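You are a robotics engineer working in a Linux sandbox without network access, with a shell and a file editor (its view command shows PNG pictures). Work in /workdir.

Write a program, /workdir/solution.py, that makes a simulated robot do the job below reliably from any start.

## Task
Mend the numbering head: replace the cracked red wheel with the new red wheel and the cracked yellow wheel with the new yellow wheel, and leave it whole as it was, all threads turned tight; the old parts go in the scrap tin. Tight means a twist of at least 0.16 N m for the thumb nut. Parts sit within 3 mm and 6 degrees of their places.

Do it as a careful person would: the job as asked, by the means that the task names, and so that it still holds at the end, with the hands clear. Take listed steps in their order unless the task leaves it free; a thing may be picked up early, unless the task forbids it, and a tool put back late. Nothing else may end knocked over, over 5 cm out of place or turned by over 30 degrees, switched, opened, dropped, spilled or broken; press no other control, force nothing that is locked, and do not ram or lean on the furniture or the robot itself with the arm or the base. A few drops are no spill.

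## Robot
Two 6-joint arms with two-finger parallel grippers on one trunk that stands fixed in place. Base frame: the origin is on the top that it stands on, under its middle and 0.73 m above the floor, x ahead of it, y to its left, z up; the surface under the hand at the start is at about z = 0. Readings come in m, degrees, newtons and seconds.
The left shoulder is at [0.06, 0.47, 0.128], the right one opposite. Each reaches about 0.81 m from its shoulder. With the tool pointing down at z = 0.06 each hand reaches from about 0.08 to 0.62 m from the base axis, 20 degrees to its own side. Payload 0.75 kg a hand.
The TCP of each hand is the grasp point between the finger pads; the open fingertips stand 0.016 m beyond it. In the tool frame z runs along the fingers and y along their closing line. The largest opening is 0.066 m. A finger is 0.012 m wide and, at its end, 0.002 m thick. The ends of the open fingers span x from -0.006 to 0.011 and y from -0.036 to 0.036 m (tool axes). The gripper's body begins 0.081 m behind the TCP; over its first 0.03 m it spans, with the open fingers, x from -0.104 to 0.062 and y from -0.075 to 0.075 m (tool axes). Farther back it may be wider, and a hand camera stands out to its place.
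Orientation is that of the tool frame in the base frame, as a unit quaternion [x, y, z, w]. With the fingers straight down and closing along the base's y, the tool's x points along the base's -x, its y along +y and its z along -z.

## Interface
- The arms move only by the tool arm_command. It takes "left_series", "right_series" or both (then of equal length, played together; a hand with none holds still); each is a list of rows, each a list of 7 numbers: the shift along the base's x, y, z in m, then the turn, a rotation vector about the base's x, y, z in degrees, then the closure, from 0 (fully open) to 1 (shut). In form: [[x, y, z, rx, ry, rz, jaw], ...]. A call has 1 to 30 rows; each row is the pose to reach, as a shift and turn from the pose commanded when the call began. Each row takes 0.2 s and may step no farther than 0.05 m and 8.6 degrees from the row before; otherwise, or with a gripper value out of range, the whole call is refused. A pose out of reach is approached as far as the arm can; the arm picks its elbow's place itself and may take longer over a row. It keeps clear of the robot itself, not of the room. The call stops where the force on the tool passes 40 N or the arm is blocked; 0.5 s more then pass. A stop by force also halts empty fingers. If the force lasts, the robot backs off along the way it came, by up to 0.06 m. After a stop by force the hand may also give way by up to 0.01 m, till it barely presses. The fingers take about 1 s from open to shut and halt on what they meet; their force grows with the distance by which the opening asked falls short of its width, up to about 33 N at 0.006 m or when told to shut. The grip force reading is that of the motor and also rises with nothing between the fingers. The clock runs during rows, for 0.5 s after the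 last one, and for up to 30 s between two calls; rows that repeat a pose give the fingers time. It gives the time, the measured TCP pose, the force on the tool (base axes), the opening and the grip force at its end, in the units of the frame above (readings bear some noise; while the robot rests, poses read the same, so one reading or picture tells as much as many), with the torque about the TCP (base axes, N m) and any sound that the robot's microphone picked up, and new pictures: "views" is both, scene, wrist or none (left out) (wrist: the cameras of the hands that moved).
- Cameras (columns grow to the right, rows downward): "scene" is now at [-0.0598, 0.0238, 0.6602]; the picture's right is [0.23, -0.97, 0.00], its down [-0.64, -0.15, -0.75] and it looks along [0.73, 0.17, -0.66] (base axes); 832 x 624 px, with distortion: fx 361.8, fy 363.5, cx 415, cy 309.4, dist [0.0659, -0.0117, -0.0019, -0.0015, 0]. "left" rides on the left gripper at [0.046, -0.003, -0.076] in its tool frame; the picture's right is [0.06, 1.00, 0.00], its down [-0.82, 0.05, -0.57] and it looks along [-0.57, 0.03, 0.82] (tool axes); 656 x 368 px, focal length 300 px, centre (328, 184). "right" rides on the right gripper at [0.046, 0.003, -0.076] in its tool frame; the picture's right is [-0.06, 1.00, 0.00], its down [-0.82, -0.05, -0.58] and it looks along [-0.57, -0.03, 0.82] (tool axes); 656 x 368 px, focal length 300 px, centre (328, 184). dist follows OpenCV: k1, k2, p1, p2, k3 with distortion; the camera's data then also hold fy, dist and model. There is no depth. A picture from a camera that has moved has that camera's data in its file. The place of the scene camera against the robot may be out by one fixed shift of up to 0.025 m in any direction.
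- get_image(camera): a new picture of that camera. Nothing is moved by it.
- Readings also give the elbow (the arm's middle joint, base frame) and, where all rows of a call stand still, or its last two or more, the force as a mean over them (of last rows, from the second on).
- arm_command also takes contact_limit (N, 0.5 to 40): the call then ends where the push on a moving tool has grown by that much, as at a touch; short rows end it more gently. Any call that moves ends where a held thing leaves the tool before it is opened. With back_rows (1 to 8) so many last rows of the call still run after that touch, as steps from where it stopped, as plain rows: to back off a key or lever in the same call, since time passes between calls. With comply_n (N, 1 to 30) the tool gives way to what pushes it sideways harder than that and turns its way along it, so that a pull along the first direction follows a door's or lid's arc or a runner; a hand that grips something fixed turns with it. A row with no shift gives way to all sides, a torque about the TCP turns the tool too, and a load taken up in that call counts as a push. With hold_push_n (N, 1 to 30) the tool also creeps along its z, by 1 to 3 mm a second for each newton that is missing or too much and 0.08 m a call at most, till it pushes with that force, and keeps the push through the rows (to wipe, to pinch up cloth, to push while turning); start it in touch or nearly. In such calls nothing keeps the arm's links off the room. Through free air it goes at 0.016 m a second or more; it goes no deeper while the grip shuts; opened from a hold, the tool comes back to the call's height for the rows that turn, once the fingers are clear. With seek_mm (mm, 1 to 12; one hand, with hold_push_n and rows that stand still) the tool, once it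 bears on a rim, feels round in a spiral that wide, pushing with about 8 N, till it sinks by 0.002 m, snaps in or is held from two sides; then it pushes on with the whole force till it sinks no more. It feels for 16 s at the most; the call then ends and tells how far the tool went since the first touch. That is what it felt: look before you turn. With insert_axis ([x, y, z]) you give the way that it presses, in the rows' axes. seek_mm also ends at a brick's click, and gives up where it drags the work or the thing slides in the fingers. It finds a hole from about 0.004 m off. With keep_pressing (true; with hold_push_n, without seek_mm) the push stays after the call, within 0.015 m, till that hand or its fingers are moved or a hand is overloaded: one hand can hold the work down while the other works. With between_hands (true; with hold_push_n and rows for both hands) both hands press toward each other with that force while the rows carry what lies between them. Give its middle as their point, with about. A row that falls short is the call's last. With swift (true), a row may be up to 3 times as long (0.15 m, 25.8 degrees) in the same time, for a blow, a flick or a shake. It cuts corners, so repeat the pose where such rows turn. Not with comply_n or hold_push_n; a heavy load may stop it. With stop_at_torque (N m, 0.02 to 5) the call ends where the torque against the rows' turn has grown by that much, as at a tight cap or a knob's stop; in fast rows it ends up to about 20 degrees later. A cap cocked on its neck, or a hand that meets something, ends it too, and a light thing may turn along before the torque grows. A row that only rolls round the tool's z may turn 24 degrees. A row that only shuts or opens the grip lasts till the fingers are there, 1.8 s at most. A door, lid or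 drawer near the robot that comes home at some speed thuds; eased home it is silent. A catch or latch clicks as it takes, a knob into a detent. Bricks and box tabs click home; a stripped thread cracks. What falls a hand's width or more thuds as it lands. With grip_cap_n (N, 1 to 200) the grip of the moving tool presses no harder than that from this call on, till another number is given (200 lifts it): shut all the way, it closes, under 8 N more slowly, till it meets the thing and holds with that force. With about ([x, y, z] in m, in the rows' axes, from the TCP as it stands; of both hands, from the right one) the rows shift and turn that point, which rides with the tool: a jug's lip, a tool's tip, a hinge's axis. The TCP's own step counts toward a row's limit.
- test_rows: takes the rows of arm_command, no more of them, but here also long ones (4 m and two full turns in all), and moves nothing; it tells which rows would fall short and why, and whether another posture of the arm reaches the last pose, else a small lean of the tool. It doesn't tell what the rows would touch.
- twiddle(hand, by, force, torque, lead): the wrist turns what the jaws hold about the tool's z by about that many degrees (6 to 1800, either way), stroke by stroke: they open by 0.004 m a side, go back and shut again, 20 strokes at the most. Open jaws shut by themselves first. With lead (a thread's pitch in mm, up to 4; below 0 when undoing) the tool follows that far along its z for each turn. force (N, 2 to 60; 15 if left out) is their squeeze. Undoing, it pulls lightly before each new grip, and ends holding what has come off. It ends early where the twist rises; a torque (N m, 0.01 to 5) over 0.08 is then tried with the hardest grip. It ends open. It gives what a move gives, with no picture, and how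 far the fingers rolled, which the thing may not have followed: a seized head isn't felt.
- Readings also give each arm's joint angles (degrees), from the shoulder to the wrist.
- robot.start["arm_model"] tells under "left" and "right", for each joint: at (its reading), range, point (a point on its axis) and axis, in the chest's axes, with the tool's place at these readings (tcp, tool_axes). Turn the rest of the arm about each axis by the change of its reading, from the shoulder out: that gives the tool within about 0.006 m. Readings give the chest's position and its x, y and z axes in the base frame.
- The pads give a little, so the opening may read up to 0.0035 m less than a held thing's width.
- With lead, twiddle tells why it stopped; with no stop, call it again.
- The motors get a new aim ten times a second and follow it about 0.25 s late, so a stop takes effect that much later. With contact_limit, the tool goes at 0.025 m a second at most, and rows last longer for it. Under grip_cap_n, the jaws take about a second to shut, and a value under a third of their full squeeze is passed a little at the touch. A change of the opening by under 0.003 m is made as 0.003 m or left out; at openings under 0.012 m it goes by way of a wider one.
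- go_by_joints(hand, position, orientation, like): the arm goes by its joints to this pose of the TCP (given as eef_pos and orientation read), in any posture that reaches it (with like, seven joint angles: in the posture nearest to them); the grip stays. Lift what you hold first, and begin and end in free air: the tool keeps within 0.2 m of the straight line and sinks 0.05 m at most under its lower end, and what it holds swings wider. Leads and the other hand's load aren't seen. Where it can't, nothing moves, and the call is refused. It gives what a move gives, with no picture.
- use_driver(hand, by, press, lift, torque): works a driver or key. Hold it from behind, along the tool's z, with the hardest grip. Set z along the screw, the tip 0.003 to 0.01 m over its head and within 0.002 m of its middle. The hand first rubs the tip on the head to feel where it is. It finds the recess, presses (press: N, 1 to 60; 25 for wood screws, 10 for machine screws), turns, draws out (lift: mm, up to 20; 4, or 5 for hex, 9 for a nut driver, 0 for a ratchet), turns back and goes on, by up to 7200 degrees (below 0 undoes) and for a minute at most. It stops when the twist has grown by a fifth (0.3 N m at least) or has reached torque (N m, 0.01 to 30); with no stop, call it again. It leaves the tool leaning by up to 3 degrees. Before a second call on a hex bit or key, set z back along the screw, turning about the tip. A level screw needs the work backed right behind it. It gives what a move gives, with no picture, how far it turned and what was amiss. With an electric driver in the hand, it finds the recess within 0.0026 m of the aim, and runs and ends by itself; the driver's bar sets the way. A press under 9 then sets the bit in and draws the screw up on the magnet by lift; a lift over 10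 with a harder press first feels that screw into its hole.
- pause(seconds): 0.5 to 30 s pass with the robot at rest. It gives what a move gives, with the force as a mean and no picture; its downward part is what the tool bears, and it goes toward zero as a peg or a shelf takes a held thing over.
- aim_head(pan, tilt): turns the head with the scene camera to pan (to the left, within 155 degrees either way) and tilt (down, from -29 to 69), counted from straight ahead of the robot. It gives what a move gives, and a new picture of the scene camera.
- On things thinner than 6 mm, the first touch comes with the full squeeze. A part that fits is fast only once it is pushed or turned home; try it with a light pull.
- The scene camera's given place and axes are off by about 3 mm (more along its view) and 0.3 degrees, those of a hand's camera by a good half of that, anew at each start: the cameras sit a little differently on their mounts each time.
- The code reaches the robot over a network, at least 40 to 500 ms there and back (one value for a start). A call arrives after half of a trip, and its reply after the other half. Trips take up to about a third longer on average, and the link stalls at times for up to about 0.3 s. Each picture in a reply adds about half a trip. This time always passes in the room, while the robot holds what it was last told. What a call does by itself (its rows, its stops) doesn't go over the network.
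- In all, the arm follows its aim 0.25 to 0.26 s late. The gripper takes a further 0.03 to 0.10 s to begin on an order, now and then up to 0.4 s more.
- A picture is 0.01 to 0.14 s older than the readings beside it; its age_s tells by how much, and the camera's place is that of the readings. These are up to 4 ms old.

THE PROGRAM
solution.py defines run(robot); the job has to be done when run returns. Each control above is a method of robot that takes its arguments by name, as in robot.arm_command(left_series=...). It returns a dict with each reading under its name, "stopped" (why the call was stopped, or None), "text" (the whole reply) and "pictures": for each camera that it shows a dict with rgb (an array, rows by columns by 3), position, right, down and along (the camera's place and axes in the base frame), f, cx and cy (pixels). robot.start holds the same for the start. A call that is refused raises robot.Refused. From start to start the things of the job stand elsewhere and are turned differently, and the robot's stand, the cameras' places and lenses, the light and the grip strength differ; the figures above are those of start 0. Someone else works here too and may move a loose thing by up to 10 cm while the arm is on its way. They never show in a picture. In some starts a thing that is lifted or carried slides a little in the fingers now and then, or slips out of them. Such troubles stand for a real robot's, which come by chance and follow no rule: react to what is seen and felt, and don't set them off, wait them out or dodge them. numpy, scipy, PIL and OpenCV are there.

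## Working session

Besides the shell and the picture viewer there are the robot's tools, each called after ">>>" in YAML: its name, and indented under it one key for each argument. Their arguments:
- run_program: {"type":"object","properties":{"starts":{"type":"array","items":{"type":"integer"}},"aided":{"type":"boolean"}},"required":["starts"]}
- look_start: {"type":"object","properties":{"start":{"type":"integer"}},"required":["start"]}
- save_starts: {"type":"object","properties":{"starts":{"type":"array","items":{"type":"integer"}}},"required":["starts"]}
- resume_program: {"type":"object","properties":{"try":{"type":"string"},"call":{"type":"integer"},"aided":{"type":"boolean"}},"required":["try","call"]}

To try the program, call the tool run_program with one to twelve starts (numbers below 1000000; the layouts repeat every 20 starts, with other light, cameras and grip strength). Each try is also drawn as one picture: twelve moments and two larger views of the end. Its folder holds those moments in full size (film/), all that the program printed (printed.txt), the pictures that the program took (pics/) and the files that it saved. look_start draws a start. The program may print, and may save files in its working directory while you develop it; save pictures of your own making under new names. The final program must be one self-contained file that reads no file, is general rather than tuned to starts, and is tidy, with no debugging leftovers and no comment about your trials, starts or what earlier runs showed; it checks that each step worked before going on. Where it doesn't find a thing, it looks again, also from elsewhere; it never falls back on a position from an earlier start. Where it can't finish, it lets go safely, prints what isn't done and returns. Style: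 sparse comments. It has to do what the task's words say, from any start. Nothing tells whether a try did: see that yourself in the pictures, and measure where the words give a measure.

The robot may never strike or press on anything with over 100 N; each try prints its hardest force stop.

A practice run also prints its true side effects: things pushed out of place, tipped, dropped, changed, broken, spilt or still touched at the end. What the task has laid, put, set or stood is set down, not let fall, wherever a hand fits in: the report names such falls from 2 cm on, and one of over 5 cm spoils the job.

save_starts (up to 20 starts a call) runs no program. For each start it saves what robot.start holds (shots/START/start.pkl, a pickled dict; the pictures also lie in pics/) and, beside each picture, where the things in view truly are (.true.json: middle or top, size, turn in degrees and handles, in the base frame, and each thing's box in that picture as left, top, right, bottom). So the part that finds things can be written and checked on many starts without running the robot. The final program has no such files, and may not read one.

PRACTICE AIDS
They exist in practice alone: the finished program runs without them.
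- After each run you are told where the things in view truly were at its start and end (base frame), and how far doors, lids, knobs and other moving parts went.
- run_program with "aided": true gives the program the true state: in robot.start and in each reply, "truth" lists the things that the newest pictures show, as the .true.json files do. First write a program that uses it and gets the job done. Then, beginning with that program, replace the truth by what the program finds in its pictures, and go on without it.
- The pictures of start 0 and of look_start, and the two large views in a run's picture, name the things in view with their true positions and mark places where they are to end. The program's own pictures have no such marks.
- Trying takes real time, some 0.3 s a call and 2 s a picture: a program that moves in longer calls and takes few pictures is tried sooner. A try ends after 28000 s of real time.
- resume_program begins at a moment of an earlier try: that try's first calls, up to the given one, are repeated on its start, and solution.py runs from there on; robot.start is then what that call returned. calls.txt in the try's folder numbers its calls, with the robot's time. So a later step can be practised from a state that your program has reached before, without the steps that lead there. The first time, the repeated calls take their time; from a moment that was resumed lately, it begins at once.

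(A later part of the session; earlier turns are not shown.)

```bash
cd /workdir && sed -n 1,560p solution.py
```

```text
"""Mends the numbering head: strips it, scraps the cracked wheels and builds it up with the new ones."""
import math
from collections import Counter
from functools import cached_property

import cv2
import numpy as np
from scipy.optimize import least_squares
from scipy.spatial import ConvexHull
from scipy.spatial.transform import Rotation

MM = 0.001
DOWN = np.diag([-1.0, 1.0, -1.0])


class Trouble(Exception):
    """A step did not work out; the job puts things straight and tries it again."""


# Poses are 4 x 4 matrices, angles are in degrees.

def rot(v):
    return Rotation.from_rotvec(v, degrees=True).as_matrix()


def rotvec(R):
    return Rotation.from_matrix(R[:3, :3]).as_rotvec(degrees=True)


def pose(p=(0, 0, 0), R=None):
    T = np.eye(4)
    T[:3, 3] = p
    if R is not None:
        T[:3, :3] = R[:3, :3]
    return T


def inv(T):
    return pose(-T[:3, :3].T @ T[:3, 3], T[:3, :3].T)


def apply(T, X):
    return np.asarray(X, float) @ T[:3, :3].T + T[:3, 3]


def yawed(a, p=(0, 0, 0)):
    return pose(p, rot([0, 0, a]))


def down(yaw, p=(0, 0, 0)):
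    return yawed(yaw, p) @ pose(R=DOWN)


def up(d):
    return pose([0, 0, d])


def wrap(a, period=360):
    return (a + period / 2) % period - period / 2


def heading(T):
    return math.degrees(math.atan2(T[1, 0] - T[0, 1], T[0, 0] + T[1, 1]))


def facing(T):
    return math.degrees(math.atan2(T[1, 2], T[0, 2]))


def lean(T):
    return math.degrees(math.acos(min(1.0, abs(T[2, 2]))))


def swing(H):
    """How far a part in the tool's frame is turned from flat about the fingers' closing line."""
    return math.degrees(math.atan2(-H[0, 2], -H[2, 2]))


def levelled(T, pivot=(0, 0, 0)):
    return yawed(heading(T), apply(T, pivot)) @ pose(-np.asarray(pivot))


def apart(A, B):
    return float(np.linalg.norm(A[:2, 3] - B[:2, 3]))


def circle(r, z, n=24, x=0.0, phase=0.0):
    a = np.radians(phase + np.arange(n) * 360 / n)
    return np.c_[x + r * np.cos(a), r * np.sin(a), np.full(n, z)]


class Solid:
    """A convex body, given by its corners in mm."""

    def __init__(self, points):
        self.points = P = np.asarray(points, float) * MM
        hull = ConvexHull(P)
        self.planes = np.unique(hull.equations.round(9), axis=0)
        rows = []
        for i, tri in enumerate(hull.simplices):
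            for k, j in enumerate(hull.neighbors[i]):
                n1, n2 = hull.equations[i, :3], hull.equations[j, :3]
                if j > i and n1 @ n2 < 0.9999:
                    a, b = np.delete(tri, k)
                    rows.append([P[a], P[b], n1, n2])
        self.a, self.b, self.n1, self.n2 = np.array(rows).transpose(1, 0, 2)
        self.sharp = (self.n1 * self.n2).sum(1) < math.cos(math.radians(50))

    def edges(self, eye):
        f1 = (self.n1 * (eye - self.a)).sum(1) > 0
        f2 = (self.n2 * (eye - self.a)).sum(1) > 0
        seen = (f1 != f2) | (f1 & self.sharp)
        return self.a[seen], self.b[seen]

    def hides(self, X, eye):
        n, d = self.planes[:, :3], self.planes[:, 3] + 0.05 * MM
        u, v = X @ n.T + d, (eye - X) @ n.T
        t = -u / np.where(np.abs(v) < 1e-12, 1e-12, v)
        return np.where(v < 0, t, 0).max(1).clip(0) < np.where(v >= 0, t, 1).min(1)


def lathe(profile, n=24, x=0.0, phase=0.0):
    return Solid(np.vstack([circle(r, z, n, x, phase) for r, z in profile]))


def disc(r, z, x=0.0):
    return Solid(np.vstack([circle(r, z, 20, x), [[x, 0, z - 0.05]]]))


def box(x0, x1, y, z0, z1, r=0.0):
    bevel = r * np.array([(1, 0, 0), (0, 1, 0), (0, 0, 1), (.71, .71, 0), (.71, 0, .71), (0, .71, .71)])
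    corner = np.array([x1 - x0, 2 * y, z1 - z0]) / 2 - r + bevel
    points = np.vstack([corner * [i, j, k] for i in (-1, 1) for j in (-1, 1) for k in (-1, 1)])
    return Solid(np.unique(points, axis=0) + [(x0 + x1) / 2, 0, (z0 + z1) / 2])


# The head's design in mm, z along the shaft and x toward the guide pin. Its scale is measured.

PITCH = 14.0
SHAFT_TOP = 107.1
FRAME = [box(-58.9, 58.9, 42.3, 0, 20, 2), box(-23.6, 40.1, 23, 20, 30),
         lathe([(3.06, 30), (3.06, 97.9), (1.75, 100.2)], 12, x=31.1),
         lathe([(4, 30), (4, 105), (3, SHAFT_TOP)], 12)]
BLOCK = FRAME[0].points.max(0)


def wheel(z=0.0):
    return [lathe([(22, z), (22, z + 11.55)], 10, phase=18),
            lathe([(10.14, z + 11.55), (10.14, z + 13.6)]), disc(4.1, z + 13.7)]


def plate(z=0.0):
    return [box(-23.6, 40.1, 23, z, z + 10), disc(4.5, z + 10.1), disc(3.6, z + 10.1, 31.1)]


def nut(z=0.0):
    return [lathe([(13.44, z + 4.3), (13.44, z + 15), (13, z + 16)]),
            lathe([(8, z), (8, z + 4.3)]), disc(3.9, z + 16.1)]


class View:
    """A picture with its camera. Its tone holds log brightness, redness and yellowness."""

    def __init__(self, pic):
        self.rgb, self.f, self.c = pic['rgb'], pic['f'], np.array([pic['cx'], pic['cy']])
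        if pic.get('dist') is not None:
            lens, plain = (np.array([[self.f, 0, self.c[0]], [0, fy, self.c[1]], [0, 0, 1]])
                           for fy in (pic['fy'], self.f))
            self.rgb = cv2.undistort(self.rgb, lens, np.array(pic['dist']), None, plain)
        axes = np.c_[pic['right'], pic['down'], pic['along']]
        self.T = pose(pic['position'], Rotation.from_matrix(axes).as_matrix())
        r, g, b = cv2.split(np.log(cv2.GaussianBlur(self.rgb.astype(np.float32), (0, 0), 0.7) + 20))
        self.tone = cv2.merge([(r + g + b) / 3, 1.5 * (r - g), (r + g) / 2 - b])
        self.free = np.ones(self.rgb.shape[:2], np.uint8)

    def project(self, Xc):
        return self.f * Xc[..., :2] / np.maximum(Xc[..., 2:], 1e-3) + self.c

    def pixels(self, X):
        return self.project(apply(inv(self.T), X))

    def is_free(self, uv):
        h, w = self.free.shape
        u, v = np.moveaxis(np.round(uv).astype(int), -1, 0)
        inside = (u > 2) & (u < w - 3) & (v > 2) & (v < h - 3)
        return inside & (self.free[v.clip(0, h - 1), u.clip(0, w - 1)] > 0)

    def cover(self, polygon):
        mask = cv2.fillPoly(np.zeros_like(self.free), [np.round(polygon).astype(np.int32)], 1)
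        self.free = self.free & (1 - cv2.dilate(mask, np.ones((9, 9), np.uint8)))

    def median_tone(self, X):
        uv = self.pixels(X)
        uv = uv[self.is_free(uv)]
        return np.median(sample(self.tone, uv), 0) if len(uv) else np.zeros(3)

    @cached_property
    def grain(self):
        """Each pixel's edge direction, as a vector at twice its angle, about 1 long on a clear edge."""
        gx, gy = (cv2.Sobel(self.tone, cv2.CV_32F, *order) / 8 for order in ((1, 0), (0, 1)))
        xx, yy, xy = (gx * gx).sum(2), (gy * gy).sum(2), (gx * gy).sum(2)
        return cv2.GaussianBlur(np.dstack([xx - yy, 2 * xy]) / (xx + yy + 0.03 ** 2)[..., None], (0, 0), 1.0)


def sample(img, uv):
    flat = uv.astype(np.float32).reshape(uv.shape[0], -1, 2)
    out = cv2.remap(img, flat[..., 0], flat[..., 1], cv2.INTER_LINEAR, borderMode=cv2.BORDER_REPLICATE)
    return out.reshape(uv.shape[:-1] + img.shape[2:])


def outline(view, solids, W, s, gap=3.0):
    """Points on the visible edges of the solids at pose W and scale s, with their pixels and normals."""
    T = inv(view.T) @ W
    eye = inv(T)[:3, 3] / s
    a, b = (np.vstack(ends) for ends in zip(*(solid.edges(eye) for solid in solids)))
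    length = np.linalg.norm(view.project(apply(T, a * s)) - view.project(apply(T, b * s)), axis=1).clip(0, 600)
    run = np.cumsum(length)
    marks = np.arange(gap / 2, run[-1], gap)
    e = np.searchsorted(run, marks)
    D = (b - a)[e]
    X = b[e] - D * ((run[e] - marks) / length[e])[:, None]
    seen = ~np.any([solid.hides(X, eye) for solid in solids], 0)
    X, D = X[seen] * s, D[seen]
    uv = view.project(apply(T, X))
    t = view.project(apply(T, X + 1e-3 * D)) - uv
    t /= np.linalg.norm(t, axis=1, keepdims=True) + 1e-12
    return X, uv, np.c_[-t[:, 1], t[:, 0]]


def edge_peaks(view, uv, n, reach):
    d = np.arange(-reach - 1, reach + 1.1, 0.5)
    line = uv[:, None] + d[:, None] * n[:, None]
    side = 1.5 * np.c_[n[:, 1], -n[:, 0]][:, None]
    p = sum(sample(view.tone, line + k * side) for k in (-1, 0, 1)) / 3
    g = np.linalg.norm(p[:, 2:] - p[:, :-2], axis=2)
    lo, mid, hi = g[:, :-2], g[:, 1:-1], g[:, 2:]
    peak = (mid >= lo) & (mid > hi)
    at = d[2:-2] + 0.25 * (lo - hi) / np.minimum(lo - 2 * mid + hi, -1e-6) * peak
    return at, peak * mid ** 2 / (mid ** 2 + 0.05 ** 2)


def fit(view, solids, W, s, sd=(0.01, 3.0), reaches=(6, 3), pivot=(0, 0, 0)):
    """Draws the solids onto the picture's edges. sd: how far the pivot may shift and the body turn.

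    Returns the pose and the share of the outline that lies on an edge."""
    T = T0 = inv(view.T) @ W @ pose(pivot)
    prior = np.diag(1 / np.r_[np.broadcast_to(sd[0], 3), np.radians(np.broadcast_to(sd[1], 3))] ** 2)
    for reach in reaches:
        X, uv, n = outline(view, solids, W, s)
        free = view.is_free(uv)
        if free.sum() < 20:
            return W, 0.0
        X, uv, n = X[free] - pivot, uv[free], n[free]
        at, strength = edge_peaks(view, uv, n, reach)
        for sigma in np.geomspace(reach / 2, max(reach / 5, 0.7), 6):
            Xc = apply(T, X)
            off = at - ((view.project(Xc) - uv) * n).sum(1)[:, None]
            w = strength * np.exp(-0.5 * (off / sigma) ** 2)
            w /= w.sum(1, keepdims=True) + 0.15
            g = np.c_[n, -(n * Xc[:, :2]).sum(1) / Xc[:, 2]] * (view.f / Xc[:, 2:]) @ T[:3, :3]
            J = np.c_[g, np.cross(X, g)]
            D = inv(T0) @ T
            k = 0.15 / sigma ** 2
            step = np.linalg.solve(k * (J.T * w.sum(1)) @ J + prior,
                                   k * J.T @ (w * off).sum(1) - prior @ np.r_[D[:3, 3], np.radians(rotvec(D))])
            T = T @ pose(step[:3], rot(np.degrees(step[3:])))
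        W = view.T @ T @ inv(pose(pivot))
    return W, float(w.sum(1).mean())


def agreement(view, solids, W, s):
    """How well the picture's edges run along the outline of the solids."""
    _, uv, n = outline(view, solids, W, s, 1.0)
    c, d = n.T * view.is_free(uv)
    return float((sample(view.grain, uv) * np.c_[c * c - d * d, 2 * c * d]).sum() / max(c @ c + d @ d, len(uv) / 2))


def quality(result):
    return result[1]


def search(view, solids, W, s, radius, turns=(0,), paint=None, handicap=None, count=1, stances=(pose(),)):
    """Slides the solids about W in its plane; returns the best places as (score, pose).

    paint: a picture that is 1 where the colour is right, and the points that should show that colour.
    handicap: gives what is taken off the score at each place. stances: how the solids may rest on the plane."""
    step = 1.5 * abs((inv(view.T) @ W)[2, 3]) / view.f
    step = max(step, radius / 250)
    half = math.ceil(radius / step)
    K = np.array([[view.f, 0, view.c[0]], [0, view.f, view.c[1]], [0, 0, 1]]) @ inv(view.T)[:3]

    def sweep(img, point):
        H = K @ np.c_[[step, 0, 0, 0], [0, step, 0, 0], np.r_[point - [half * step, half * step, 0], 1]]
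        return cv2.warpPerspective(img, H, (2 * half + 1,) * 2, flags=cv2.INTER_LINEAR | cv2.WARP_INVERSE_MAP)

    grain = np.dstack([view.grain * view.free[..., None], view.free]).astype(np.float32)
    maps, poses = [], [W @ yawed(turn) @ stance for turn in turns for stance in stances]
    for T in poses:
        X, _, n = outline(view, solids, T, s)
        some = np.unique(np.linspace(0, len(X) - 1, 90).astype(int)) if len(X) else []
        total, seen = np.zeros((2, 2 * half + 1, 2 * half + 1), np.float32)
        for point, (c, d) in zip(apply(T, X[some]), n[some]):
            g = sweep(grain, point)
            total += g[..., 0] * np.float32(c * c - d * d) + g[..., 1] * np.float32(2 * c * d)
            seen += g[..., 2]
        score = total / np.maximum(seen, 0.5 * len(some) + 1)
        if paint is not None:
            score *= np.mean([sweep(paint[0], point) for point in apply(T, paint[1])], 0)
        maps.append(score)
    score, turn = np.max(maps, 0), np.argmax(maps, 0)
    y, x = np.mgrid[-half:half + 1, -half:half + 1] * step
    shifts = np.dstack([x, y, 0 * x])
    if handicap is not None:
        score -= handicap(W[:3, 3] + shifts)
    found = []
    for _ in range(count):
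        j, i = np.unravel_index(score.argmax(), score.shape)
        found.append((float(score[j, i]), pose(shifts[j, i]) @ poses[turn[j, i]]))
        cv2.circle(score, (int(i), int(j)), math.ceil(0.02 / step), -1, -1)
    return found


FINGER = np.array([[12.8, 13.1, -8.7], [8.0, 0.55, 17.1], [-2.2, 0.3, 16.0], [-17.6, 4.5, -28.7]]) * MM
TIP = 0.016
SPAN = 0.066


def gripper(opening):
    """Points on the outside of the fingers, the body and the camera, in the tool's frame."""
    fingers = [[i * x, j * (opening / MM / 2 + y), z] for i in (-1, 0, 1) for j in (-1, 1)
               for x, y, z in ((8, 2, 16), (11, 7, 5), (15, 13, -9), (22, 25, -40), (28, 36, -65))]
    fingers += [[i * x, j * opening / MM / 2, z] for i in (-1, 1) for j in (-1, 0, 1) for x, z in ((20, -30), (24, -50))]
    body = [[x, y, -81] for x in np.linspace(-104, 40, 10) for y in np.linspace(-75, 75, 11) if x > -45 or abs(y) < 50]
    rest = [[62, y, -62] for y in (-12, 0, 12)] + [[x, y, -111] for x in (-40, 0, 40) for y in (-105, 105)]
    return np.array(fingers + body + rest) * MM


class Hand:
    """One arm. read is the pose it reports, aim the one it was last sent, T the reading less its known tilt.

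    hold is the pose of the held part in the tool's frame, taken that pose when it was gripped."""

    def __init__(self, robot, side):
        self.robot, self.side = robot, side
        model = robot.start['arm_model'][side]
        shoulder, elbow, wrist = np.array(model['point'])[[1, 3, 5]]
        self.shoulder = shoulder + robot.start['chest position']
        self.arm = np.linalg.norm(elbow - shoulder) + np.linalg.norm(wrist - elbow) - 0.010
        self.length = np.linalg.norm(model['tcp'] - wrist)
        self.note(robot.start)
        self.aim = self.read.copy()
        self.jaw = 0.0
        self.skew = np.eye(3)
        self.mount = inv(self.read) @ View(robot.start['pictures'][side]).T
        self.parked = self.calibrated = self.anchored = False
        self.part = self.hold = self.taken = None
        self.full, self.balks = 0.0, 0

    def note(self, reply):
        mine = {key[len(self.side) + 1:]: value for key, value in reply.items() if key.startswith(self.side)}
        self.read = pose(mine['eef_pos'], Rotation.from_quat(mine['orientation']).as_matrix())
        self.width, self.joints = mine['gripper_width'], list(mine['joint angles'])
        self.force = np.array(mine.get('mean force', mine['contact_force']))
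        self.torque = np.array(mine['wrist_torque'])
        return reply

    def bearing(self, T):
        return math.degrees(math.atan2(T[1, 3] - self.shoulder[1], T[0, 3] - self.shoulder[0]))

    def twist(self, T):
        """The wrist's roll at a pose."""
        return wrap(heading(T[:3, :3] @ DOWN) - self.bearing(T))

    def lack(self, T):
        """How far a pose lies out of reach."""
        return np.linalg.norm(T[:3, 3] - self.length * T[:3, 2] - self.shoulder) - self.arm

    def within_reach(self, T):
        """The pose, leaned outward as little as the arm's reach allows."""
        nod = rot(rot([0, 0, self.bearing(T)]) @ [0, -0.5, 0])
        for _ in range(70):
            if self.lack(T) > 0:
                T = pose(T[:3, 3], nod @ T[:3, :3])
        return T

    @property
    def error(self):
        Z = rot([0, 0, self.bearing(self.read)])
        return Z @ self.skew @ Z.T

    @property
    def T(self):
        return pose(self.read[:3, 3], self.error @ self.read[:3, :3])

    def level(self, upright, trust=1.0):
        """Learns the tilt of the readings from the seen axis of something that stands upright."""
        Z = rot([0, 0, self.bearing(self.read)])
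        self.skew = Z.T @ rot(trust * np.degrees(np.cross(upright, [0, 0, 1]))) @ self.error @ Z

    def off(self, goal):
        goal = self.within_reach(pose(goal[:3, 3], self.error.T @ goal[:3, :3]))
        return goal[:3, 3] - self.read[:3, 3], rotvec(goal[:3, :3] @ self.read[:3, :3].T)

    def shift(self, d=(0, 0, 0), w=(0, 0, 0), step=0.03, turn=8.0, rest=0, **options):
        """Moves the aim; returns why the move was stopped, if it was."""
        d, w = np.array(d, float), np.array(w, float)
        n = math.ceil(max(np.linalg.norm(d) / step, np.linalg.norm(w) / turn, 1e-6))
        if n + rest > 30:
            return (self.shift(d / 2, w / 2, step, turn, **options)
                    or self.shift(d / 2, w / 2, step, turn, rest, **options))
        return self.play([np.r_[d, w] * k / n for k in [*range(1, n + 1), *[n] * rest]], **options)

    def play(self, path, **options):
        rows = [[*map(float, row), self.jaw] for row in path]
        reply = self.note(self.robot.arm_command(**{self.side + '_series': rows}, **options))
        stop, d, w = reply['stopped'], rows[-1][:3], rows[-1][3:6]
        self.anchored &= not any('out of reach' in key for key in reply)
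        self.aim = pose(self.aim[:3, 3] + d, rot(w) @ self.aim[:3, :3])
        if stop:
            self.aim = pose(self.read[:3, 3], self.read if 'measured one' in stop else self.aim)
        if self.part and (self.width < self.full - 0.008 or 'left the tool' in (stop or '')):
            raise Trouble(f'the {self.part.name} slipped from the fingers')
        if stop and ('passed its limit' in stop or 'blocked' in stop):
            raise Trouble(f'the {self.side} hand ran into something')
        return stop

    def anchor(self):
        """Sends the arm to about where it reads, so that its aim is known and it can roll on the spot."""
        aim = self.within_reach(up(0.008) @ self.read)
        self.note(self.robot.go_by_joints(hand=self.side, position=aim[:3, 3].tolist(), like=self.joints,
                                          orientation=Rotation.from_matrix(aim[:3, :3]).as_quat().tolist()))
        self.aim, self.anchored = aim, True

    def roll(self, by, turn=23.0, **options):
        return self.shift(w=-by * self.aim[:3, 2], turn=turn, **options)

    def wobble(self, by):
        tilts = (1, 0), (0, 0), (-1, 0), (0, 1), (0, 0), (0, -1), (0, 0)
        self.play([[0, 0, 0, by * x, by * y, 0] for x, y in tilts for _ in range(3 if x or y else 1)])

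    def rise(self, z):
        for _ in range(4):
            if self.read[2, 3] < z - 0.008:
                self.shift(*self.off(up(z + 0.008 - self.read[2, 3]) @ self.T))

    def spread(self, width):
        """Sets the opening for the moves that follow."""
        self.jaw = float(np.clip(1 - width / SPAN, 0, 1))

    def release(self, width):
        self.part, self.balks = None, 0
        self.spread(width)
        self.shift()
        if self.width < min(width, SPAN) - 0.003:
            self.shift(rest=1)

    def shut(self, force):
        self.jaw = 1.0
        self.shift(rest=1, grip_cap_n=force)

    def go(self, goal, step=0.04):
        by = self.twist(goal) - self.twist(self.T) + self.bearing(goal) - self.bearing(self.T)
        spare = 8 * max(apart(goal, self.T) / step, 4)
        if abs(by) > spare:
            self.roll(np.clip(by, -165 - self.twist(self.T), 165 - self.twist(self.T)))
        return self.shift(*self.off(goal), step=step)

    def settle(self, goal, tol=0.0012, ztol=0.002, wtol=1.5, tries=5, short=0.0):
        """Corrects the aim by the readings until the hand is at the goal. Rising is jerky, so too low is better.

        short: how far above the goal the hand may come to rest on something."""
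        stuck = 0
        for _ in range(tries):
            d, w = self.off(goal)
            level = -ztol < d[2] < 2.2 * ztol
            if level and np.hypot(*d[:2]) < tol and np.linalg.norm(w) < wtol:
                break
            z = self.read[2, 3]
            dz = min(d[2], 0) if level else 0.95 * d[2] + 0.002 * stuck * np.sign(d[2])
            self.shift([*0.85 * d[:2], dz], 0.85 * w, step=0.025)
            if self.force[2] > 6 and 0 < self.read[2, 3] - goal[2, 3] < short:
                break
            if self.force[2] > 10:
                raise Trouble(f'something is in the way of the {self.side} hand')
            stuck = not level and (self.read[2, 3] - z) / d[2] < 0.2

    def fingers(self, view, mount):
        return [view.project(apply(inv(mount), (FINGER + [0, self.width / 2, 0]) * [1, sign, 1])) for sign in (-1, 1)]

    def look(self):
        view = View(self.robot.get_image(camera=self.side)['pictures'][self.side])
        view.T = self.T @ self.mount
        for (c, a, b, d), x in zip(self.fingers(view, self.mount), (-50, 700)):
            view.cover([(x, c[1] - 5), c, a, b, d, b + 4 * (d - b), (x, 900)])
        return view

    def calibrate(self):
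        """Finds the camera's true place on the hand from the outline of the fingers."""
        view = self.look()

        def marks(x):
            out = []
            for line in self.fingers(view, pose(x) @ self.mount):
                for a, b in zip(line, line[1:]):
                    t = (b - a) / np.linalg.norm(b - a)
                    out.append(np.c_[a + np.outer(np.linspace(0.1, 0.85, 20), b - a), [[-t[1], t[0]]] * 20])
            return np.vstack(out)

        def refined(shift):
            def miss(x):
                return ((marks(x) - m)[:, :2] * m[:, 2:]).sum(1) - at[best]

            for reach in (12, 6, 3, 2):
                m = marks(shift)
                at, strength = edge_peaks(view, m[:, :2], m[:, 2:], reach)
                best = np.arange(len(m)), (strength * np.exp(-0.5 * (at / reach) ** 2)).argmax(1)
                shift = least_squares(lambda x: miss(x) * strength[best], shift,
                                      loss='cauchy', f_scale=reach / 4, x_scale=MM).x
            return shift, np.mean(strength[best] * np.exp(-miss(shift) ** 2))

        shift, q = max((refined(np.array([x, 0, z]) * MM) for x in (-3, 0, 3) for z in (-6, -2, 2, 6)), key=quality)
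        self.mount = pose(shift) @ self.mount
        self.calibrated = q > 0.72


# Hue, its spread and the least saturation, all against the baize.
RED, YELLOW, BLUE, BRASS = (25, 35, 0.6), (92, 44, 0.4), (-128, 40, 0.3), (80, 48, 0.3)
LEANS, STANDS = 15, 65


class Part:
    """A part of the head; lengths are design mm."""

    def __init__(self, name, shape, seat, colour=None, cracked=False):
        self.name, self.shape, self.seat, self.colour, self.cracked = name, shape, seat, colour, cracked
        self.solids = shape()
        self.middle = self.solids[0].points.mean(0)
        self.over = up(max(solid.points[:, 2].max() for solid in self.solids)) @ pose(R=DOWN)
        # Width between the pads, the fingertips' height and place, points on the top face, grips, symmetry.
        self.width, self.tips, self.x, self.face, self.yaws, self.period = {
            wheel: (41.85, 3.5, 0, circle(16, 11.5, 14), range(-162, 180, 36), 36),
            plate: (46, 2.5, 6, circle(14, 10, 10), (180, 0), 360),
            nut: (26.9, 5.5, 0, circle(8.5, 16, 10), range(-162, 180, 36), 1)}[shape]
        self.level, self.turn = seat, 0.0
        self.at = None
        self.oriented = True
        self.overturned = self.on_edge = self.scrapped = False

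    @property
    def seated(self):
        return self.shape is nut or abs(self.level - self.seat) < PITCH / 2 and abs(self.turn) < 3.8

    def seen_at(self, W, overturned):
        """Keeps count of a wheel's digits as long as it has not been moved."""
        if self.shape is wheel and self.at is not None:
            turn = wrap(heading(W) - heading(self.at))
            W = W @ yawed(wrap(turn, 36) - turn)
            self.oriented &= apart(W, self.at) < 0.02 and abs(wrap(turn, 36)) < 11
        self.at, self.on_edge = W, lean(W) > STANDS
        self.overturned = overturned and not self.cracked and not self.on_edge
```

```bash
cd /workdir && sed -n 560,1100p solution.py
```

```text
        self.overturned = overturned and not self.cracked and not self.on_edge

    def lost_at(self, W):
        self.at, self.on_edge, self.oriented = W, False, self.shape is not wheel

    def grip(self, yaw, s, pitch=0):
        slant = rot([0, pitch, 0])
        return down(yaw, [self.x * MM * s, 0, self.tips * MM + 0.008 * abs(slant[2, 0])]) @ pose(R=slant) @ up(-TIP)

    def grips(self, s, pitch=0):
        return [self.grip(yaw, s, pitch) for yaw in self.yaws]

    def propped(self, turns, s):
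        """Its poses after each of some turns, with its middle over the origin and its lowest corner on the floor."""
        corners = self.solids[0].points
        return [pose(-s * np.r_[R[:2] @ self.middle, (corners @ R[2]).min()], R) for R in map(rot, turns)]

    def stances(self, s):
        """The poses in which it can stand on edge."""
        return self.propped([(0, 90, 0), (0, -90, 0), (90, 0, 0)][:3 if self.shape is plate else 1], s)

    def opening(self, s):
        return self.width * MM * s + (0.013 if self.shape is nut else 0.018)


def tin(length, width):
    """The four walls of the tin."""
    section = ((0, 21), (1.2, 21), (5, 3.5), (1.5, 0))
    ends = [[[i * (length / 2 - a), j * (width / 2 - 9), z] for a, z in section for j in (-1, 1)] for i in (-1, 1)]
    sides = [[[i * (length / 2 - 9), j * (width / 2 - a), z] for a, z in section for i in (-1, 1)] for j in (-1, 1)]
    return [Solid(points) for points in ends + sides]


def flattened(part):
    """A wheel or nut that leans on something or stands on its rim is taken as if it lay flat, a little lower."""
    leans = lean(part.at) > LEANS
    if leans and part.shape is plate:
        return part.at @ up(0.002)
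    W = up(-0.003 * leans) @ levelled(part.at, [0, 0, 0.006])
    return yawed(facing(part.at) + 18, W[:3, 3]) if part.on_edge else W


def glyph(digit):
    img = cv2.putText(np.zeros((120, 120), np.uint8), str(digit), (20, 100), cv2.FONT_HERSHEY_SIMPLEX, 3.5, 255, 10)
    if digit == 1:
        cv2.line(img, (38, 100), (80, 100), 255, 10)
    x, y, w, h = cv2.boundingRect(img)
    img = cv2.resize(img[y:y + h, x:x + w], (26, 37), interpolation=cv2.INTER_AREA)
    return cv2.GaussianBlur(np.pad(img, 4).astype(np.float32), (0, 0), 1.5)


def read_digits(view, W, s):
    """The wheel's pose with its 9 toward x, how well the digits match, and the lead over the next reading."""
    u, z = np.mgrid[7.2:-7.3:-0.25, 0:11.6:0.25]
    glyphs = [[ink * glyph(digit) for digit in range(10)] for ink in (1, -1)]
    score, total = np.zeros((2, 10)), 1e-6
    for face in range(10):
        F = W @ yawed(36 * (face + 1))
        X = apply(F, np.dstack([0 * u + 20.9, u, z]) * MM * s)
        eye, uv = view.T[:3, 3] - X.mean((0, 1)), view.pixels(X)
        weight = F[:3, 0] @ eye / np.linalg.norm(eye) - 0.15
        if weight > 0 and view.is_free(uv).all():
            patch = sample(view.rgb, uv)[..., :2].mean(2).astype(np.float32)
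            match = [[cv2.matchTemplate(patch, g, cv2.TM_CCOEFF_NORMED).max() for g in row] for row in glyphs]
            score += weight * np.roll(match, -face, 1)
            total += weight
    score = score.max(0) / total
    second, best = np.sort(score)[-2:]
    return W @ yawed(-36 * score.argmax()), best, best - second


def face_map(view, W, s):
    """A grid on a wheel's top face, as complex numbers, and its pixels."""
    x, y = np.mgrid[-25:25:0.25, -25:25:0.25]
    return x + 1j * y, view.pixels(apply(W, np.dstack([x, y, 0 * x + 11.55]) * MM * s))


def is_cracked(view, W, s):
    grid, uv = face_map(view, W, s)
    red = sample(view.rgb, uv)[..., 0].copy()
    face = (np.abs(np.abs(grid) - 15.8) < 3) & view.is_free(uv)
    lines = (red < 0.85 * cv2.medianBlur(red, 17) - 3) & face
    return lines.sum() > 0.015 * face.sum()


def squared(view, W, s):
    """A wheel's pose, turned so that its ten sides run along the edges in the picture."""
    grid, uv = face_map(view, W, s)
    gx, gy = np.gradient(cv2.GaussianBlur(sample(view.tone, uv), (0, 0), 2), axis=(0, 1))
    g = ((gx + 1j * gy) ** 2).sum(2)
    radial = np.real(g * np.conj(grid) ** 2) > 0.6 * np.abs(g * grid ** 2)
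    g = g[(np.abs(np.abs(grid) - 21.2) < 1.6) & radial & view.is_free(uv)]
    return W @ yawed(np.angle((np.sqrt(np.abs(g)) * np.exp(5j * np.angle(g))).sum(), deg=True) / 10)


class Bench:
    """What lies where, and how to tell it in a picture."""

    def __init__(self):
        self.s = 0.96
        self.white = Part('white wheel', wheel, 30)
        self.old_red = Part('cracked red wheel', wheel, 30 + PITCH, RED, cracked=True)
        self.blue = Part('blue wheel', wheel, 30 + 2 * PITCH, BLUE)
        self.old_yellow = Part('cracked yellow wheel', wheel, 30 + 3 * PITCH, YELLOW, cracked=True)
        self.plate = Part('end plate', plate, 85.3)
        self.nut = Part('thumb nut', nut, 95.3, BRASS)
        self.red = Part('red wheel', wheel, self.old_red.seat, RED)
        self.yellow = Part('yellow wheel', wheel, self.old_yellow.seat, YELLOW)
        self.red.oriented = self.yellow.oriented = False
        self.stack = [self.white, self.old_red, self.blue, self.old_yellow, self.plate, self.nut]
        self.parts = self.stack + [self.red, self.yellow]
        self.board = self.half = self.head = self.tin = None
        self.tin_size = np.array([128, 86])

    def on_shaft(self, level, turn=0.0):
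        return self.head @ yawed(turn, [0, 0, level * MM * self.s])

    def on_board(self, xy, yaw=0.0):
        return yawed(yaw, [xy[0], xy[1], self.head[2, 3]])

    def head_solids(self, count=None):
        return FRAME + [solid for part in self.stack[:count]
                        for solid in part.shape(part.seat if part.seated else part.level)]

    def place(self, part):
        return self.on_shaft(part.level, part.turn) if part in self.stack else flattened(part)

    def board_points(self, margin, step):
        x, y = (np.arange(margin - half, half - margin, step) for half in self.half)
        return apply(self.board, [[a, b, 0] for a in x for b in y])

    def beyond(self, points):
        """How far points lie outside the board."""
        return (np.abs(apply(inv(self.board), points)[..., :2]) - self.half).max(-1)

    def astray(self, points):
        """How far points lie outside the board and the bare table before it, between the arms' feet."""
        table = np.maximum(self.beyond(points + [0.15, 0, 0]), np.abs(points[..., 1]) - 0.31)
        return np.minimum(self.beyond(points), table)

    def blank(self, view, solids, W):
        """Takes solids out of what is searched in a picture."""
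        uv = view.pixels(apply(W, np.vstack([solid.points for solid in solids]) * self.s))
        view.cover(cv2.convexHull(uv.clip(-9000, 9000).astype(np.float32))[:, 0])

    def in_tin(self, W):
        return bool((np.abs((inv(self.tin) @ W)[:2, 3]) < self.tin_size * MM / 2 - 0.008).all())

    def over_block(self, point):
        return bool((np.abs(apply(inv(self.head), point)) < BLOCK * self.s)[:2].all())

    def clearance(self, points, without=None):
        """The least distance of each set of points from the things on the board and the space under them.

        Low down beside and behind the board, where other things stand, it is taken to be next to none."""
        borne = without and without.at is not None and self.over_block(apply(without.at, without.middle * self.s))
        things = [(self.head, self.s, FRAME[1:] if borne else FRAME), (self.tin, 1, tin(*self.tin_size))]
        things += [(self.on_shaft(part.level) if part in self.stack else part.at, self.s, part.solids[:1])
                   for part in self.parts if part is not without]
        leeway = np.interp(points[..., 2] - self.head[2, 3], (0.06, 0.13), (0.025, 0.11))
        gap = leeway - self.astray(points)
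        gap = np.maximum(gap, 0.004 + gap / 20)
        for W, s, solids in things:
            if W is not None:
                local, under = apply(inv(W), points), [0, 0, lean(W) < LEANS]
                for solid in solids:
                    out = np.maximum(solid.points.min(0) * s - under - local, local - solid.points.max(0) * s)
                    gap = np.minimum(gap, np.linalg.norm(out.clip(0), axis=-1) + out.max(-1).clip(max=0))
        return gap.min(-1)

    def room(self, points, part):
        """How far each set of points lies from the board's rim and from the other things on it."""
        return np.minimum(self.clearance(points, part), -0.01 - self.beyond(points).max(-1))

    def paint(self, view, part):
        """A picture that is 1 where the view has the part's colour. Brass may glare white."""
        _, red, yellow = cv2.split((view.tone - view.median_tone(self.board_points(0.02, 0.015))).astype(np.float32))
        if part.colour is None:
            return (4 - 10 * np.hypot(red, yellow)).clip(0, 1)
        hue, spread, least = part.colour
        off = np.abs(wrap(np.degrees(np.arctan2(yellow, red)) - hue))
        match = ((spread - off) / 10).clip(0, 1) * (2 * np.hypot(red, yellow) / least - 1).clip(0, 1)
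        return np.maximum(match, (part.colour is BRASS) & (view.rgb[..., :2].min(2) > 215))

    def find_board(self, view):
        x, y = np.mgrid[0.08:0.62:0.002, -0.7:0.7:0.002]
        tone = cv2.GaussianBlur(sample(view.tone, view.pixels(np.dstack([x, y, 0 * x + 0.006]))), (0, 0), 1)
        warm, near = tone[..., 1] + tone[..., 2], (abs(x - 0.33) < 0.15) & (abs(y) < 0.55)
        off = tone - np.median(tone[near & (warm < np.percentile(warm[near], 40))], 0)
        grey = (np.hypot(off[..., 1], off[..., 2]) < 0.11) & (abs(off[..., 0]) < 0.6)
        grey = cv2.morphologyEx(grey.astype(np.uint8), cv2.MORPH_OPEN, np.ones((9, 9), np.uint8))
        count, label, stats, _ = cv2.connectedComponentsWithStats(grey)
        if count < 2 or stats[1:, 4].max() < 12000:
            return False
        baize = label == 1 + stats[1:, 4].argmax()
        middle, size, yaw = cv2.minAreaRect(np.c_[x[baize], y[baize]].astype(np.float32) * 1000)
        self.board = yawed(yaw + 90 * (size[0] < size[1]), [middle[0] * MM, middle[1] * MM, 0.006])
        self.half = np.sort(size)[::-1] * MM / 2 + 0.008
        return True

    def places(self, view, part, near, radius):
        """Likely places of a loose part in a picture, the likeliest first."""
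        def unlikely(points):
            if part.on_edge and part.shape is plate:
                return self.room(points[..., None, :], part) < 0.02
            return np.interp(self.astray(points), (0.015, 0.05, 0.13, 0.15), (0, 0.3, 0.3, 1))

        others = [other.at for other in self.parts if other is not part and other.at is not None]
        for other in self.stack:
            self.blank(view, other.solids, self.on_shaft(other.level))
        turns = range(0, 360, 15) if part.on_edge else range(0, part.period, 12)
        stances = part.stances(self.s) if part.on_edge else [pose()]
        paint = self.paint(view, part), part.face * MM * self.s
        found = search(view, part.solids, levelled(near), self.s, radius, turns, paint, unlikely, 4, stances)
        return [W for score, W in found if score > 0.15 and all(apart(W, other) > 0.025 for other in others)]

    def coloured(self, view, part, W):
        uv = view.pixels(apply(W, part.face * MM * self.s))
        free = view.is_free(uv)
        return (sample(self.paint(view, part), uv) * free).sum() > 0.5 * free.sum()

    def lacks_hub(self, view, part, W):
        """Whether a coloured wheel shows its plain underside."""
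        hub, face = (view.median_tone(apply(W, ring * MM * self.s)) for ring in (circle(7.3, 13.6), part.face))
        return part.shape is wheel and part.colour is not None and np.hypot(*(hub - face)[1:]) < 0.13

    def shows_collar(self, view, part, W):
        """Whether the mouth of the nut's bore stands above its knurled body."""
        if part.shape is not nut:
            return False
        flush, raised = (agreement(view, part.solids[2:], W @ up(z), self.s) for z in (0, 0.0036))
        return raised > flush + 0.12

    def refine(self, view, part, starts, tilt=2.0):
        """The best fit of a loose part from several first guesses."""
        pivot = [0, 0, 0.01]
        W, _ = max((fit(view, part.solids, start, self.s, (0.015, (tilt, tilt, 10)), (8, 4, 2), pivot)
                    for start in starts), key=quality)
        return self.polish(view, part, W, 0.01, tilt / 2, pivot)

    def polish(self, view, part, W, shift, tilt, pivot=(0, 0, 0)):
        W, turn = (squared(view, W, self.s), 0.05) if part.shape is wheel and lean(W) < STANDS else (W, 10)
        solids = part.solids[::2] if self.lacks_hub(view, part, W) else part.solids
        return fit(view, solids, W, self.s, (shift, (tilt, tilt, turn)), (3, 2, 2), pivot)

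    def merit(self, view, part, result):
        return quality(result) + agreement(view, part.solids, result[0], self.s)

    def lying(self, view, part, spot):
        """The fit of a part that lies flat at a spot or leans on something there."""
        W, q = self.refine(view, part, [spot @ yawed(a) for a in (-12, -6, 0, 6, 12, 18)])
        if part.shape is nut or part.shape is plate and self.astray(spot[:3, 3]) > 0.025:
            return W, q
        tipped = [spot @ up(0.006) @ pose(R=rot(axis)) @ yawed(a, [0, 0, -0.006])
                  for axis in circle(28, 0, 8) for a in (-12, 0, 12)]
        if part.shape is plate:
            tipped = [search(view, part.solids, spot, self.s, 0.03, range(-12, 13, 6),
                             stances=part.propped([22 * axis, 40 * axis], self.s))[0][1] for axis in circle(1, 0, 8)]
        leaning, better = self.refine(view, part, tipped, tilt=10)
        return (leaning, better) if better > q + 0.08 and LEANS < lean(leaning) < STANDS else (W, q)

    def standing(self, view, part, spot):
        """The fit of a part that stands on edge at a spot, or None. A wall or a rim may look like the plate."""
        stances = part.stances(self.s)
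        starts = [search(view, part.solids, spot, self.s, 0.025, range(a, a + 60, 15), stances=stances)[0][1]
                  for a in range(0, 360, 60)]
        W, q = max((fit(view, part.solids, start, self.s, (0.01, 5), (8, 4, 2, 2), [0, 0, 0.008]) for start in starts),
                   key=lambda result: self.merit(view, part, result))
        free = part.shape is not plate or self.room(apply(W, part.solids[0].points * self.s), part) > 0.015
        return (W, q) if q > 0.68 and free else None

    def resting(self, view, part, spot):
        """The fit of a part that lies or stands at a spot."""
        lying = self.lying(view, part, spot)
        if self.astray(spot[:3, 3]) > 0 or part.shape is plate and not part.on_edge:
            return lying
        standing, least = self.standing(view, part, spot), max(self.merit(view, part, lying) + 0.1, 1.2)
        return standing if standing and self.merit(view, part, standing) > least else lying

    def footing(self, view, point):
        """Where a thing rests that shows at a point on the board: there, or on the block before that point."""
        ray = view.T[:3, 3] - point
        raised = point + ray * BLOCK[2] * self.s / ray[2]
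        return raised if self.over_block(raised) else point

    def perch(self, view, part):
        """The pose of a part that has fallen onto the head and stayed there, or None."""
        tip = self.on_shaft(SHAFT_TOP - 8, part.turn)
        deck = search(view, part.solids, self.on_shaft(part.seat) @ pose([0.018, 0, 0]), self.s, 0.018)[0][1]
        for W, q in self.lying(view, part, tip), self.resting(view, part, deck):
            if self.merit(view, part, (W, q)) > 1.31 and self.coloured(view, part, W):
                return W
        return None

    def recognise(self, view, part, near, radius):
        """The pose of a loose part in a hand's picture, or None. In an unlikely place it has to match better."""
        for guess in self.places(view, part, near, radius):
            point = np.r_[apply(guess, part.middle * self.s * part.on_edge)[:2], near[2, 3]]
            W, q = self.resting(view, part, yawed(heading(guess), self.footing(view, point)))
            likely = self.astray(W[:3, 3]) < 0.015 and (part.colour is not None or apart(W, near) < 0.03)
            clear = q > 0.58 and self.merit(view, part, (W, q)) > (1.1 if likely else 1.33)
            loose = apart(W, self.head) > (0.045 if part.shape is plate else 0.02)
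            if clear and loose and self.coloured(view, part, W) and -0.03 < W[2, 3] - self.head[2, 3] < 0.055:
                return W
        return None

    def see_on_shaft(self, view, part, levels):
        """Measures how high and how turned a part sits on the shaft; False if it is not there."""
        play = 0.0007, 0.0007, 0.004
        starts = [self.on_shaft(level, part.turn + turn) for level in levels for turn in (-10, 0, 10)]
        W, _ = max((fit(view, part.solids, start, self.s, (play, (0.5, 0.5, 8)), (8, 4, 2)) for start in starts),
                   key=quality)
        W, q = self.polish(view, part, W, play, 0.5)
        if q < 0.48 or apart(W, self.head) > 0.004 or not (part is self.nut or self.coloured(view, part, W)):
            return False
        part.level = (W[2, 3] - self.head[2, 3]) / MM / self.s
        part.turn = wrap(heading(W) - heading(self.head), part.period)
        return True

    def find_tin(self, view):
        """Finds the tin anywhere on the board, and its size."""
        def barred(points):
            return (self.beyond(points) > -0.02) | (np.linalg.norm(points - self.head[:3, 3], axis=-1) < 0.1)

        self.blank(view, self.head_solids(), self.head)
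        middle = self.on_board(self.board[:2, 3], heading(self.board))
        found = search(view, tin(*self.tin_size), middle, 1, 0.35, range(0, 180, 10), handicap=barred, count=5)
        sizes = [(length, width) for length in (120, 128, 136) for width in (80, 86, 92)]
        fits = [(*fit(view, tin(*size), start, 1, ((0.01, 0.01, 0.001), (0.5, 0.5, 4)), (3, 2)), score, size)
                for score, start in found for size in sizes]
        W, q, score, size = max(fits, key=lambda entry: entry[1] + entry[2])
        if q + score < 1.08:
            return False
        self.tin, self.tin_size = levelled(W), np.array(size)
        return True


CRUISE = 0.165
THREAD_TOP = 102.5
STROKE = 156
PUSH = 7
TIGHT = 0.16
PATIENCE = 6


class Job(Bench):
    def __init__(self, robot):
        super().__init__()
        self.robot = robot
        self.hands = [Hand(robot, side) for side in ('left', 'right')]
        self.worker = self.doubt = self.trouble = None
        self.offset = np.zeros(3)
        self.shunned, self.foiled = [], []
        self.surveyed = self.inspected = self.tight = False

    # Moving about

    def cruise(self):
        return CRUISE + (0.01 if self.head is None else self.head[2, 3])

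    def park(self, hand):
        if not hand.parked:
            hand.rise(self.cruise())
            hand.go(down(np.clip(hand.twist(hand.T), -120, 120), [0.28, hand.shoulder[1], 0.27]))
            hand.parked = True

    def set_out(self, hand):
        hand.parked = False
        hand.rise(self.cruise())
        if not hand.anchored:
            hand.anchor()
        if not hand.calibrated and hand.part is None:
            hand.calibrate()

    def travel(self, hand, goal):
        """Takes a hand to above the goal, clear of the head, with the other hand out of its way."""
        for other in self.hands:
            if other is not hand:
                self.park(other)
        hand.parked = False
        goal = pose([*goal[:2, 3], max(self.cruise(), goal[2, 3])], goal)
        if apart(goal, hand.T) > 0.01 or abs(hand.twist(goal) - hand.twist(hand.T)) > 10:
            self.set_out(hand)
            hand.go(goal)

    def glance(self, hand, goal):
        """A picture of what lies under the goal, taken from the side so that the held part does not hide it."""
        hand.rise(self.cruise())
        self.travel(hand, min((goal @ pose([0, y, 0]) for y in (-0.09, 0.09)),
                              key=lambda T: abs(hand.lack(T) + 0.15) + (abs(hand.twist(T)) > 165)))
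        return self.see_held(hand)

    def easiest(self, hand, tools, opening, without=None):
        """Of some poses for the tool, the number of the one with room that needs least roll, and its room."""
        rooms = self.clearance(np.array([apply(hand.within_reach(T), gripper(opening)) for T in tools]), without)
        twists = np.array([hand.twist(T) for T in tools])
        rooms[np.abs(twists) > 160] = -1
        for bad in self.foiled:
            alike = np.array([apart(T, bad) < 0.02 and abs(T[:3, 1] @ bad[:3, 1]) > 0.9 for T in tools])
            rooms[alike] = np.minimum(rooms[alike], rooms[alike].clip(max=0.01) / 5 - 0.003)
        best = int(np.argmax(rooms.clip(max=0.02) - 1e-6 * np.abs(twists - hand.twist(hand.T))))
        return best, rooms[best]

    def reacher(self, hand, W, slack=0.005):
        """The hand itself if it reaches a place, else the one that comes nearest."""
        tool = down(0, W[:3, 3] + [0, 0, 0.02])
        return hand if hand.lack(tool) < slack else min(self.hands, key=lambda other: other.lack(tool))

    # Looking

    def overviews(self):
        """Scene pictures from several aims of the head, with both arms out of the way."""
        for pan, tilt in ((0, 55), (20, 48), (-20, 60)):
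            for hand in self.hands:
                self.park(hand)
            view = View(self.robot.aim_head(pan=pan, tilt=tilt)['pictures']['scene'])
            view.T = pose(self.offset) @ view.T
            yield view

    def spot_head(self, view):
        level = self.board if self.head is None else self.on_board(self.board[:2, 3], heading(self.board))
        score, W = search(view, self.head_solids(), level, self.s, 0.25, range(0, 360, 9),
                          handicap=lambda points: self.beyond(points) > 0)[0]
        if score > 0.33:
            self.head = W
        return score > 0.33

    def note_head(self, view, fits, trust):
        """Takes the best of some fits as the head's pose, and its axis as upright."""
        hand = self.worker
        W, q = max(fits, key=quality)
        if q < 0.55:
            raise Trouble('the head is not where it was')
        seen = inv(view.T) @ W
        hand.level(W[:3, 2], trust)
        view.T = hand.T @ hand.mount
        self.head = levelled(view.T @ seen, [0, 0, 0.1 * self.s])
        return view

    def catch_head(self):
        """Measures the head while the tilt of the hand's readings is still unknown."""
        view, solids = self.worker.look(), self.head_solids()
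        tilts = [pose(R=rot([x, y, 0])) for x, y in ((0, 0), (3, 0), (-3, 0), (0, 3), (0, -3))]
        starts = [search(view, solids, self.head @ tilt, self.s, 0.06, range(-12, 13, 4))[0][1] for tilt in tilts]
        return self.note_head(view, [fit(view, solids, start, self.s, (0.02, 6), (12, 8, 4, 2), [0, 0, 0.1 * self.s])
                                     for start in starts], 1.0)

    def track_head(self, view, radius, unsure=0):
        """Fits of the head near its last place, with up to so many of its topmost parts left out."""
        turns = np.arange(-round(radius / 0.01), round(radius / 0.01) + 1) * 2.5
        for count in range(max(len(self.stack[:5]) - unsure, 0), len(self.stack[:5]) + 1):
            solids = self.head_solids(count)
            for start in self.head, search(view, solids, self.head, self.s, radius, turns)[0][1]:
                yield fit(view, solids, start, self.s, (0.005, 1.5), (8, 4, 2), [0, 0, 0.1 * self.s])

    def see_head(self, radius=0.008, unsure=0):
        view = self.worker.look()
        return self.note_head(view, self.track_head(view, radius, unsure), 0.3 if unsure else 0.7)

    def find_head(self, see):
        """Brings the empty hand over the head to see it; failing that, looks for it from afar first."""
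        hand, views = self.worker, self.overviews()
        while True:
            hand.spread(SPAN)
            hand.rise(self.cruise())
            self.travel(hand, down(hand.bearing(self.head) + 20, self.head[:3, 3]))
            try:
                return see()
            except Trouble:
                if not any(self.spot_head(view) for view in views):
                    raise

    def survey(self):
        if not any(self.find_board(view) and self.spot_head(view) for view in self.overviews()):
            raise Trouble('the head is not in sight')
        coarse = self.head
        self.gauge()
        self.offset = self.offset + self.head[:3, 3] - coarse[:3, 3]
        self.board = pose(self.head[:3, 3] - coarse[:3, 3]) @ self.board
        for view in self.overviews():
            for part in (self.red, self.yellow):
                part.at = next(iter(self.places(view, part, self.on_board(self.board[:2, 3]), 0.5)), part.at)
            if self.find_tin(view) and self.red.at is not None and self.yellow.at is not None:
                self.surveyed = True
                return
        raise Trouble('the tin or a new wheel is not in sight')

    def gauge(self):
        """Measures the head's scale from two pictures half a turn of the wrist apart."""
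        def ray(view):
            return view.T[:3, 3], self.on_shaft(100)[:3, 3] - view.T[:3, 3]

        hand = self.worker = min(self.hands, key=lambda hand: hand.lack(down(0, self.on_shaft(160)[:3, 3])))
        self.find_head(self.catch_head)
        hand.settle(down(hand.bearing(self.head) + 20, self.on_shaft(160)[:3, 3]), 0.004, 0.008, 2, tries=2)
        a, u = ray(self.see_head())
        hand.roll(-180)
        b, v = ray(self.catch_head())
        factor = (b - a) @ (u - v) / ((u - v) @ (u - v))
        if not 0.85 < self.s * factor < 1.1:
            raise Trouble('the size of the head could not be measured')
        self.s *= factor
        self.head[:3, 3] = b + factor * v - [0, 0, 0.1 * self.s]

    def guesses(self, part):
        """Where to look for a loose part: where it was, where the scene camera sees its like, all over the board."""
        if part.at is not None:
            yield part.at
        for W in self.places(next(self.overviews()), part, self.on_board(self.board[:2, 3]), 0.5):
            if W[0, 3] > 0.08 and all(apart(W, pose(hand.shoulder)) > 0.14 for hand in self.hands):
                yield W
        last = self.head if part.at is None else part.at
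        yield from sorted((self.on_board(p) for p in self.board_points(0.05, 0.14)), key=lambda W: apart(W, last))

    def locate(self, hand, part):
        """Searches until a hand's camera has a loose part; returns that hand."""
        for guess in self.guesses(part):
            for _ in range(2):
                finder = self.reacher(hand, guess)
                yaw = finder.bearing(guess) + np.clip(finder.twist(finder.T), -150, 150)
                height = self.cruise() + 0.08 * (self.astray(guess[:3, 3]) > 0.02)
                finder.spread(SPAN)
                finder.rise(height)
                self.travel(finder, down(yaw, [*guess[:2, 3], height]) @ pose([0.025, 0, 0]))
                view = finder.look()
                W = self.recognise(view, part, self.on_board(guess[:2, 3]), 0.12)
                if W is None:
                    break
                if apart(W, guess) < 0.03:
                    part.seen_at(W, self.lacks_hub(view, part, W))
                    return finder
                guess = W
        part.on_edge = not part.on_edge
        raise Trouble(f'the {part.name} is nowhere to be seen')

    def sight(self, hand, part):
        """Measures a part once more from close by."""
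        if part in self.stack:
            if not self.see_on_shaft(self.see_head(), part, [part.level]):
                raise Trouble(f'the {part.name} is not on the shaft')
            return
```

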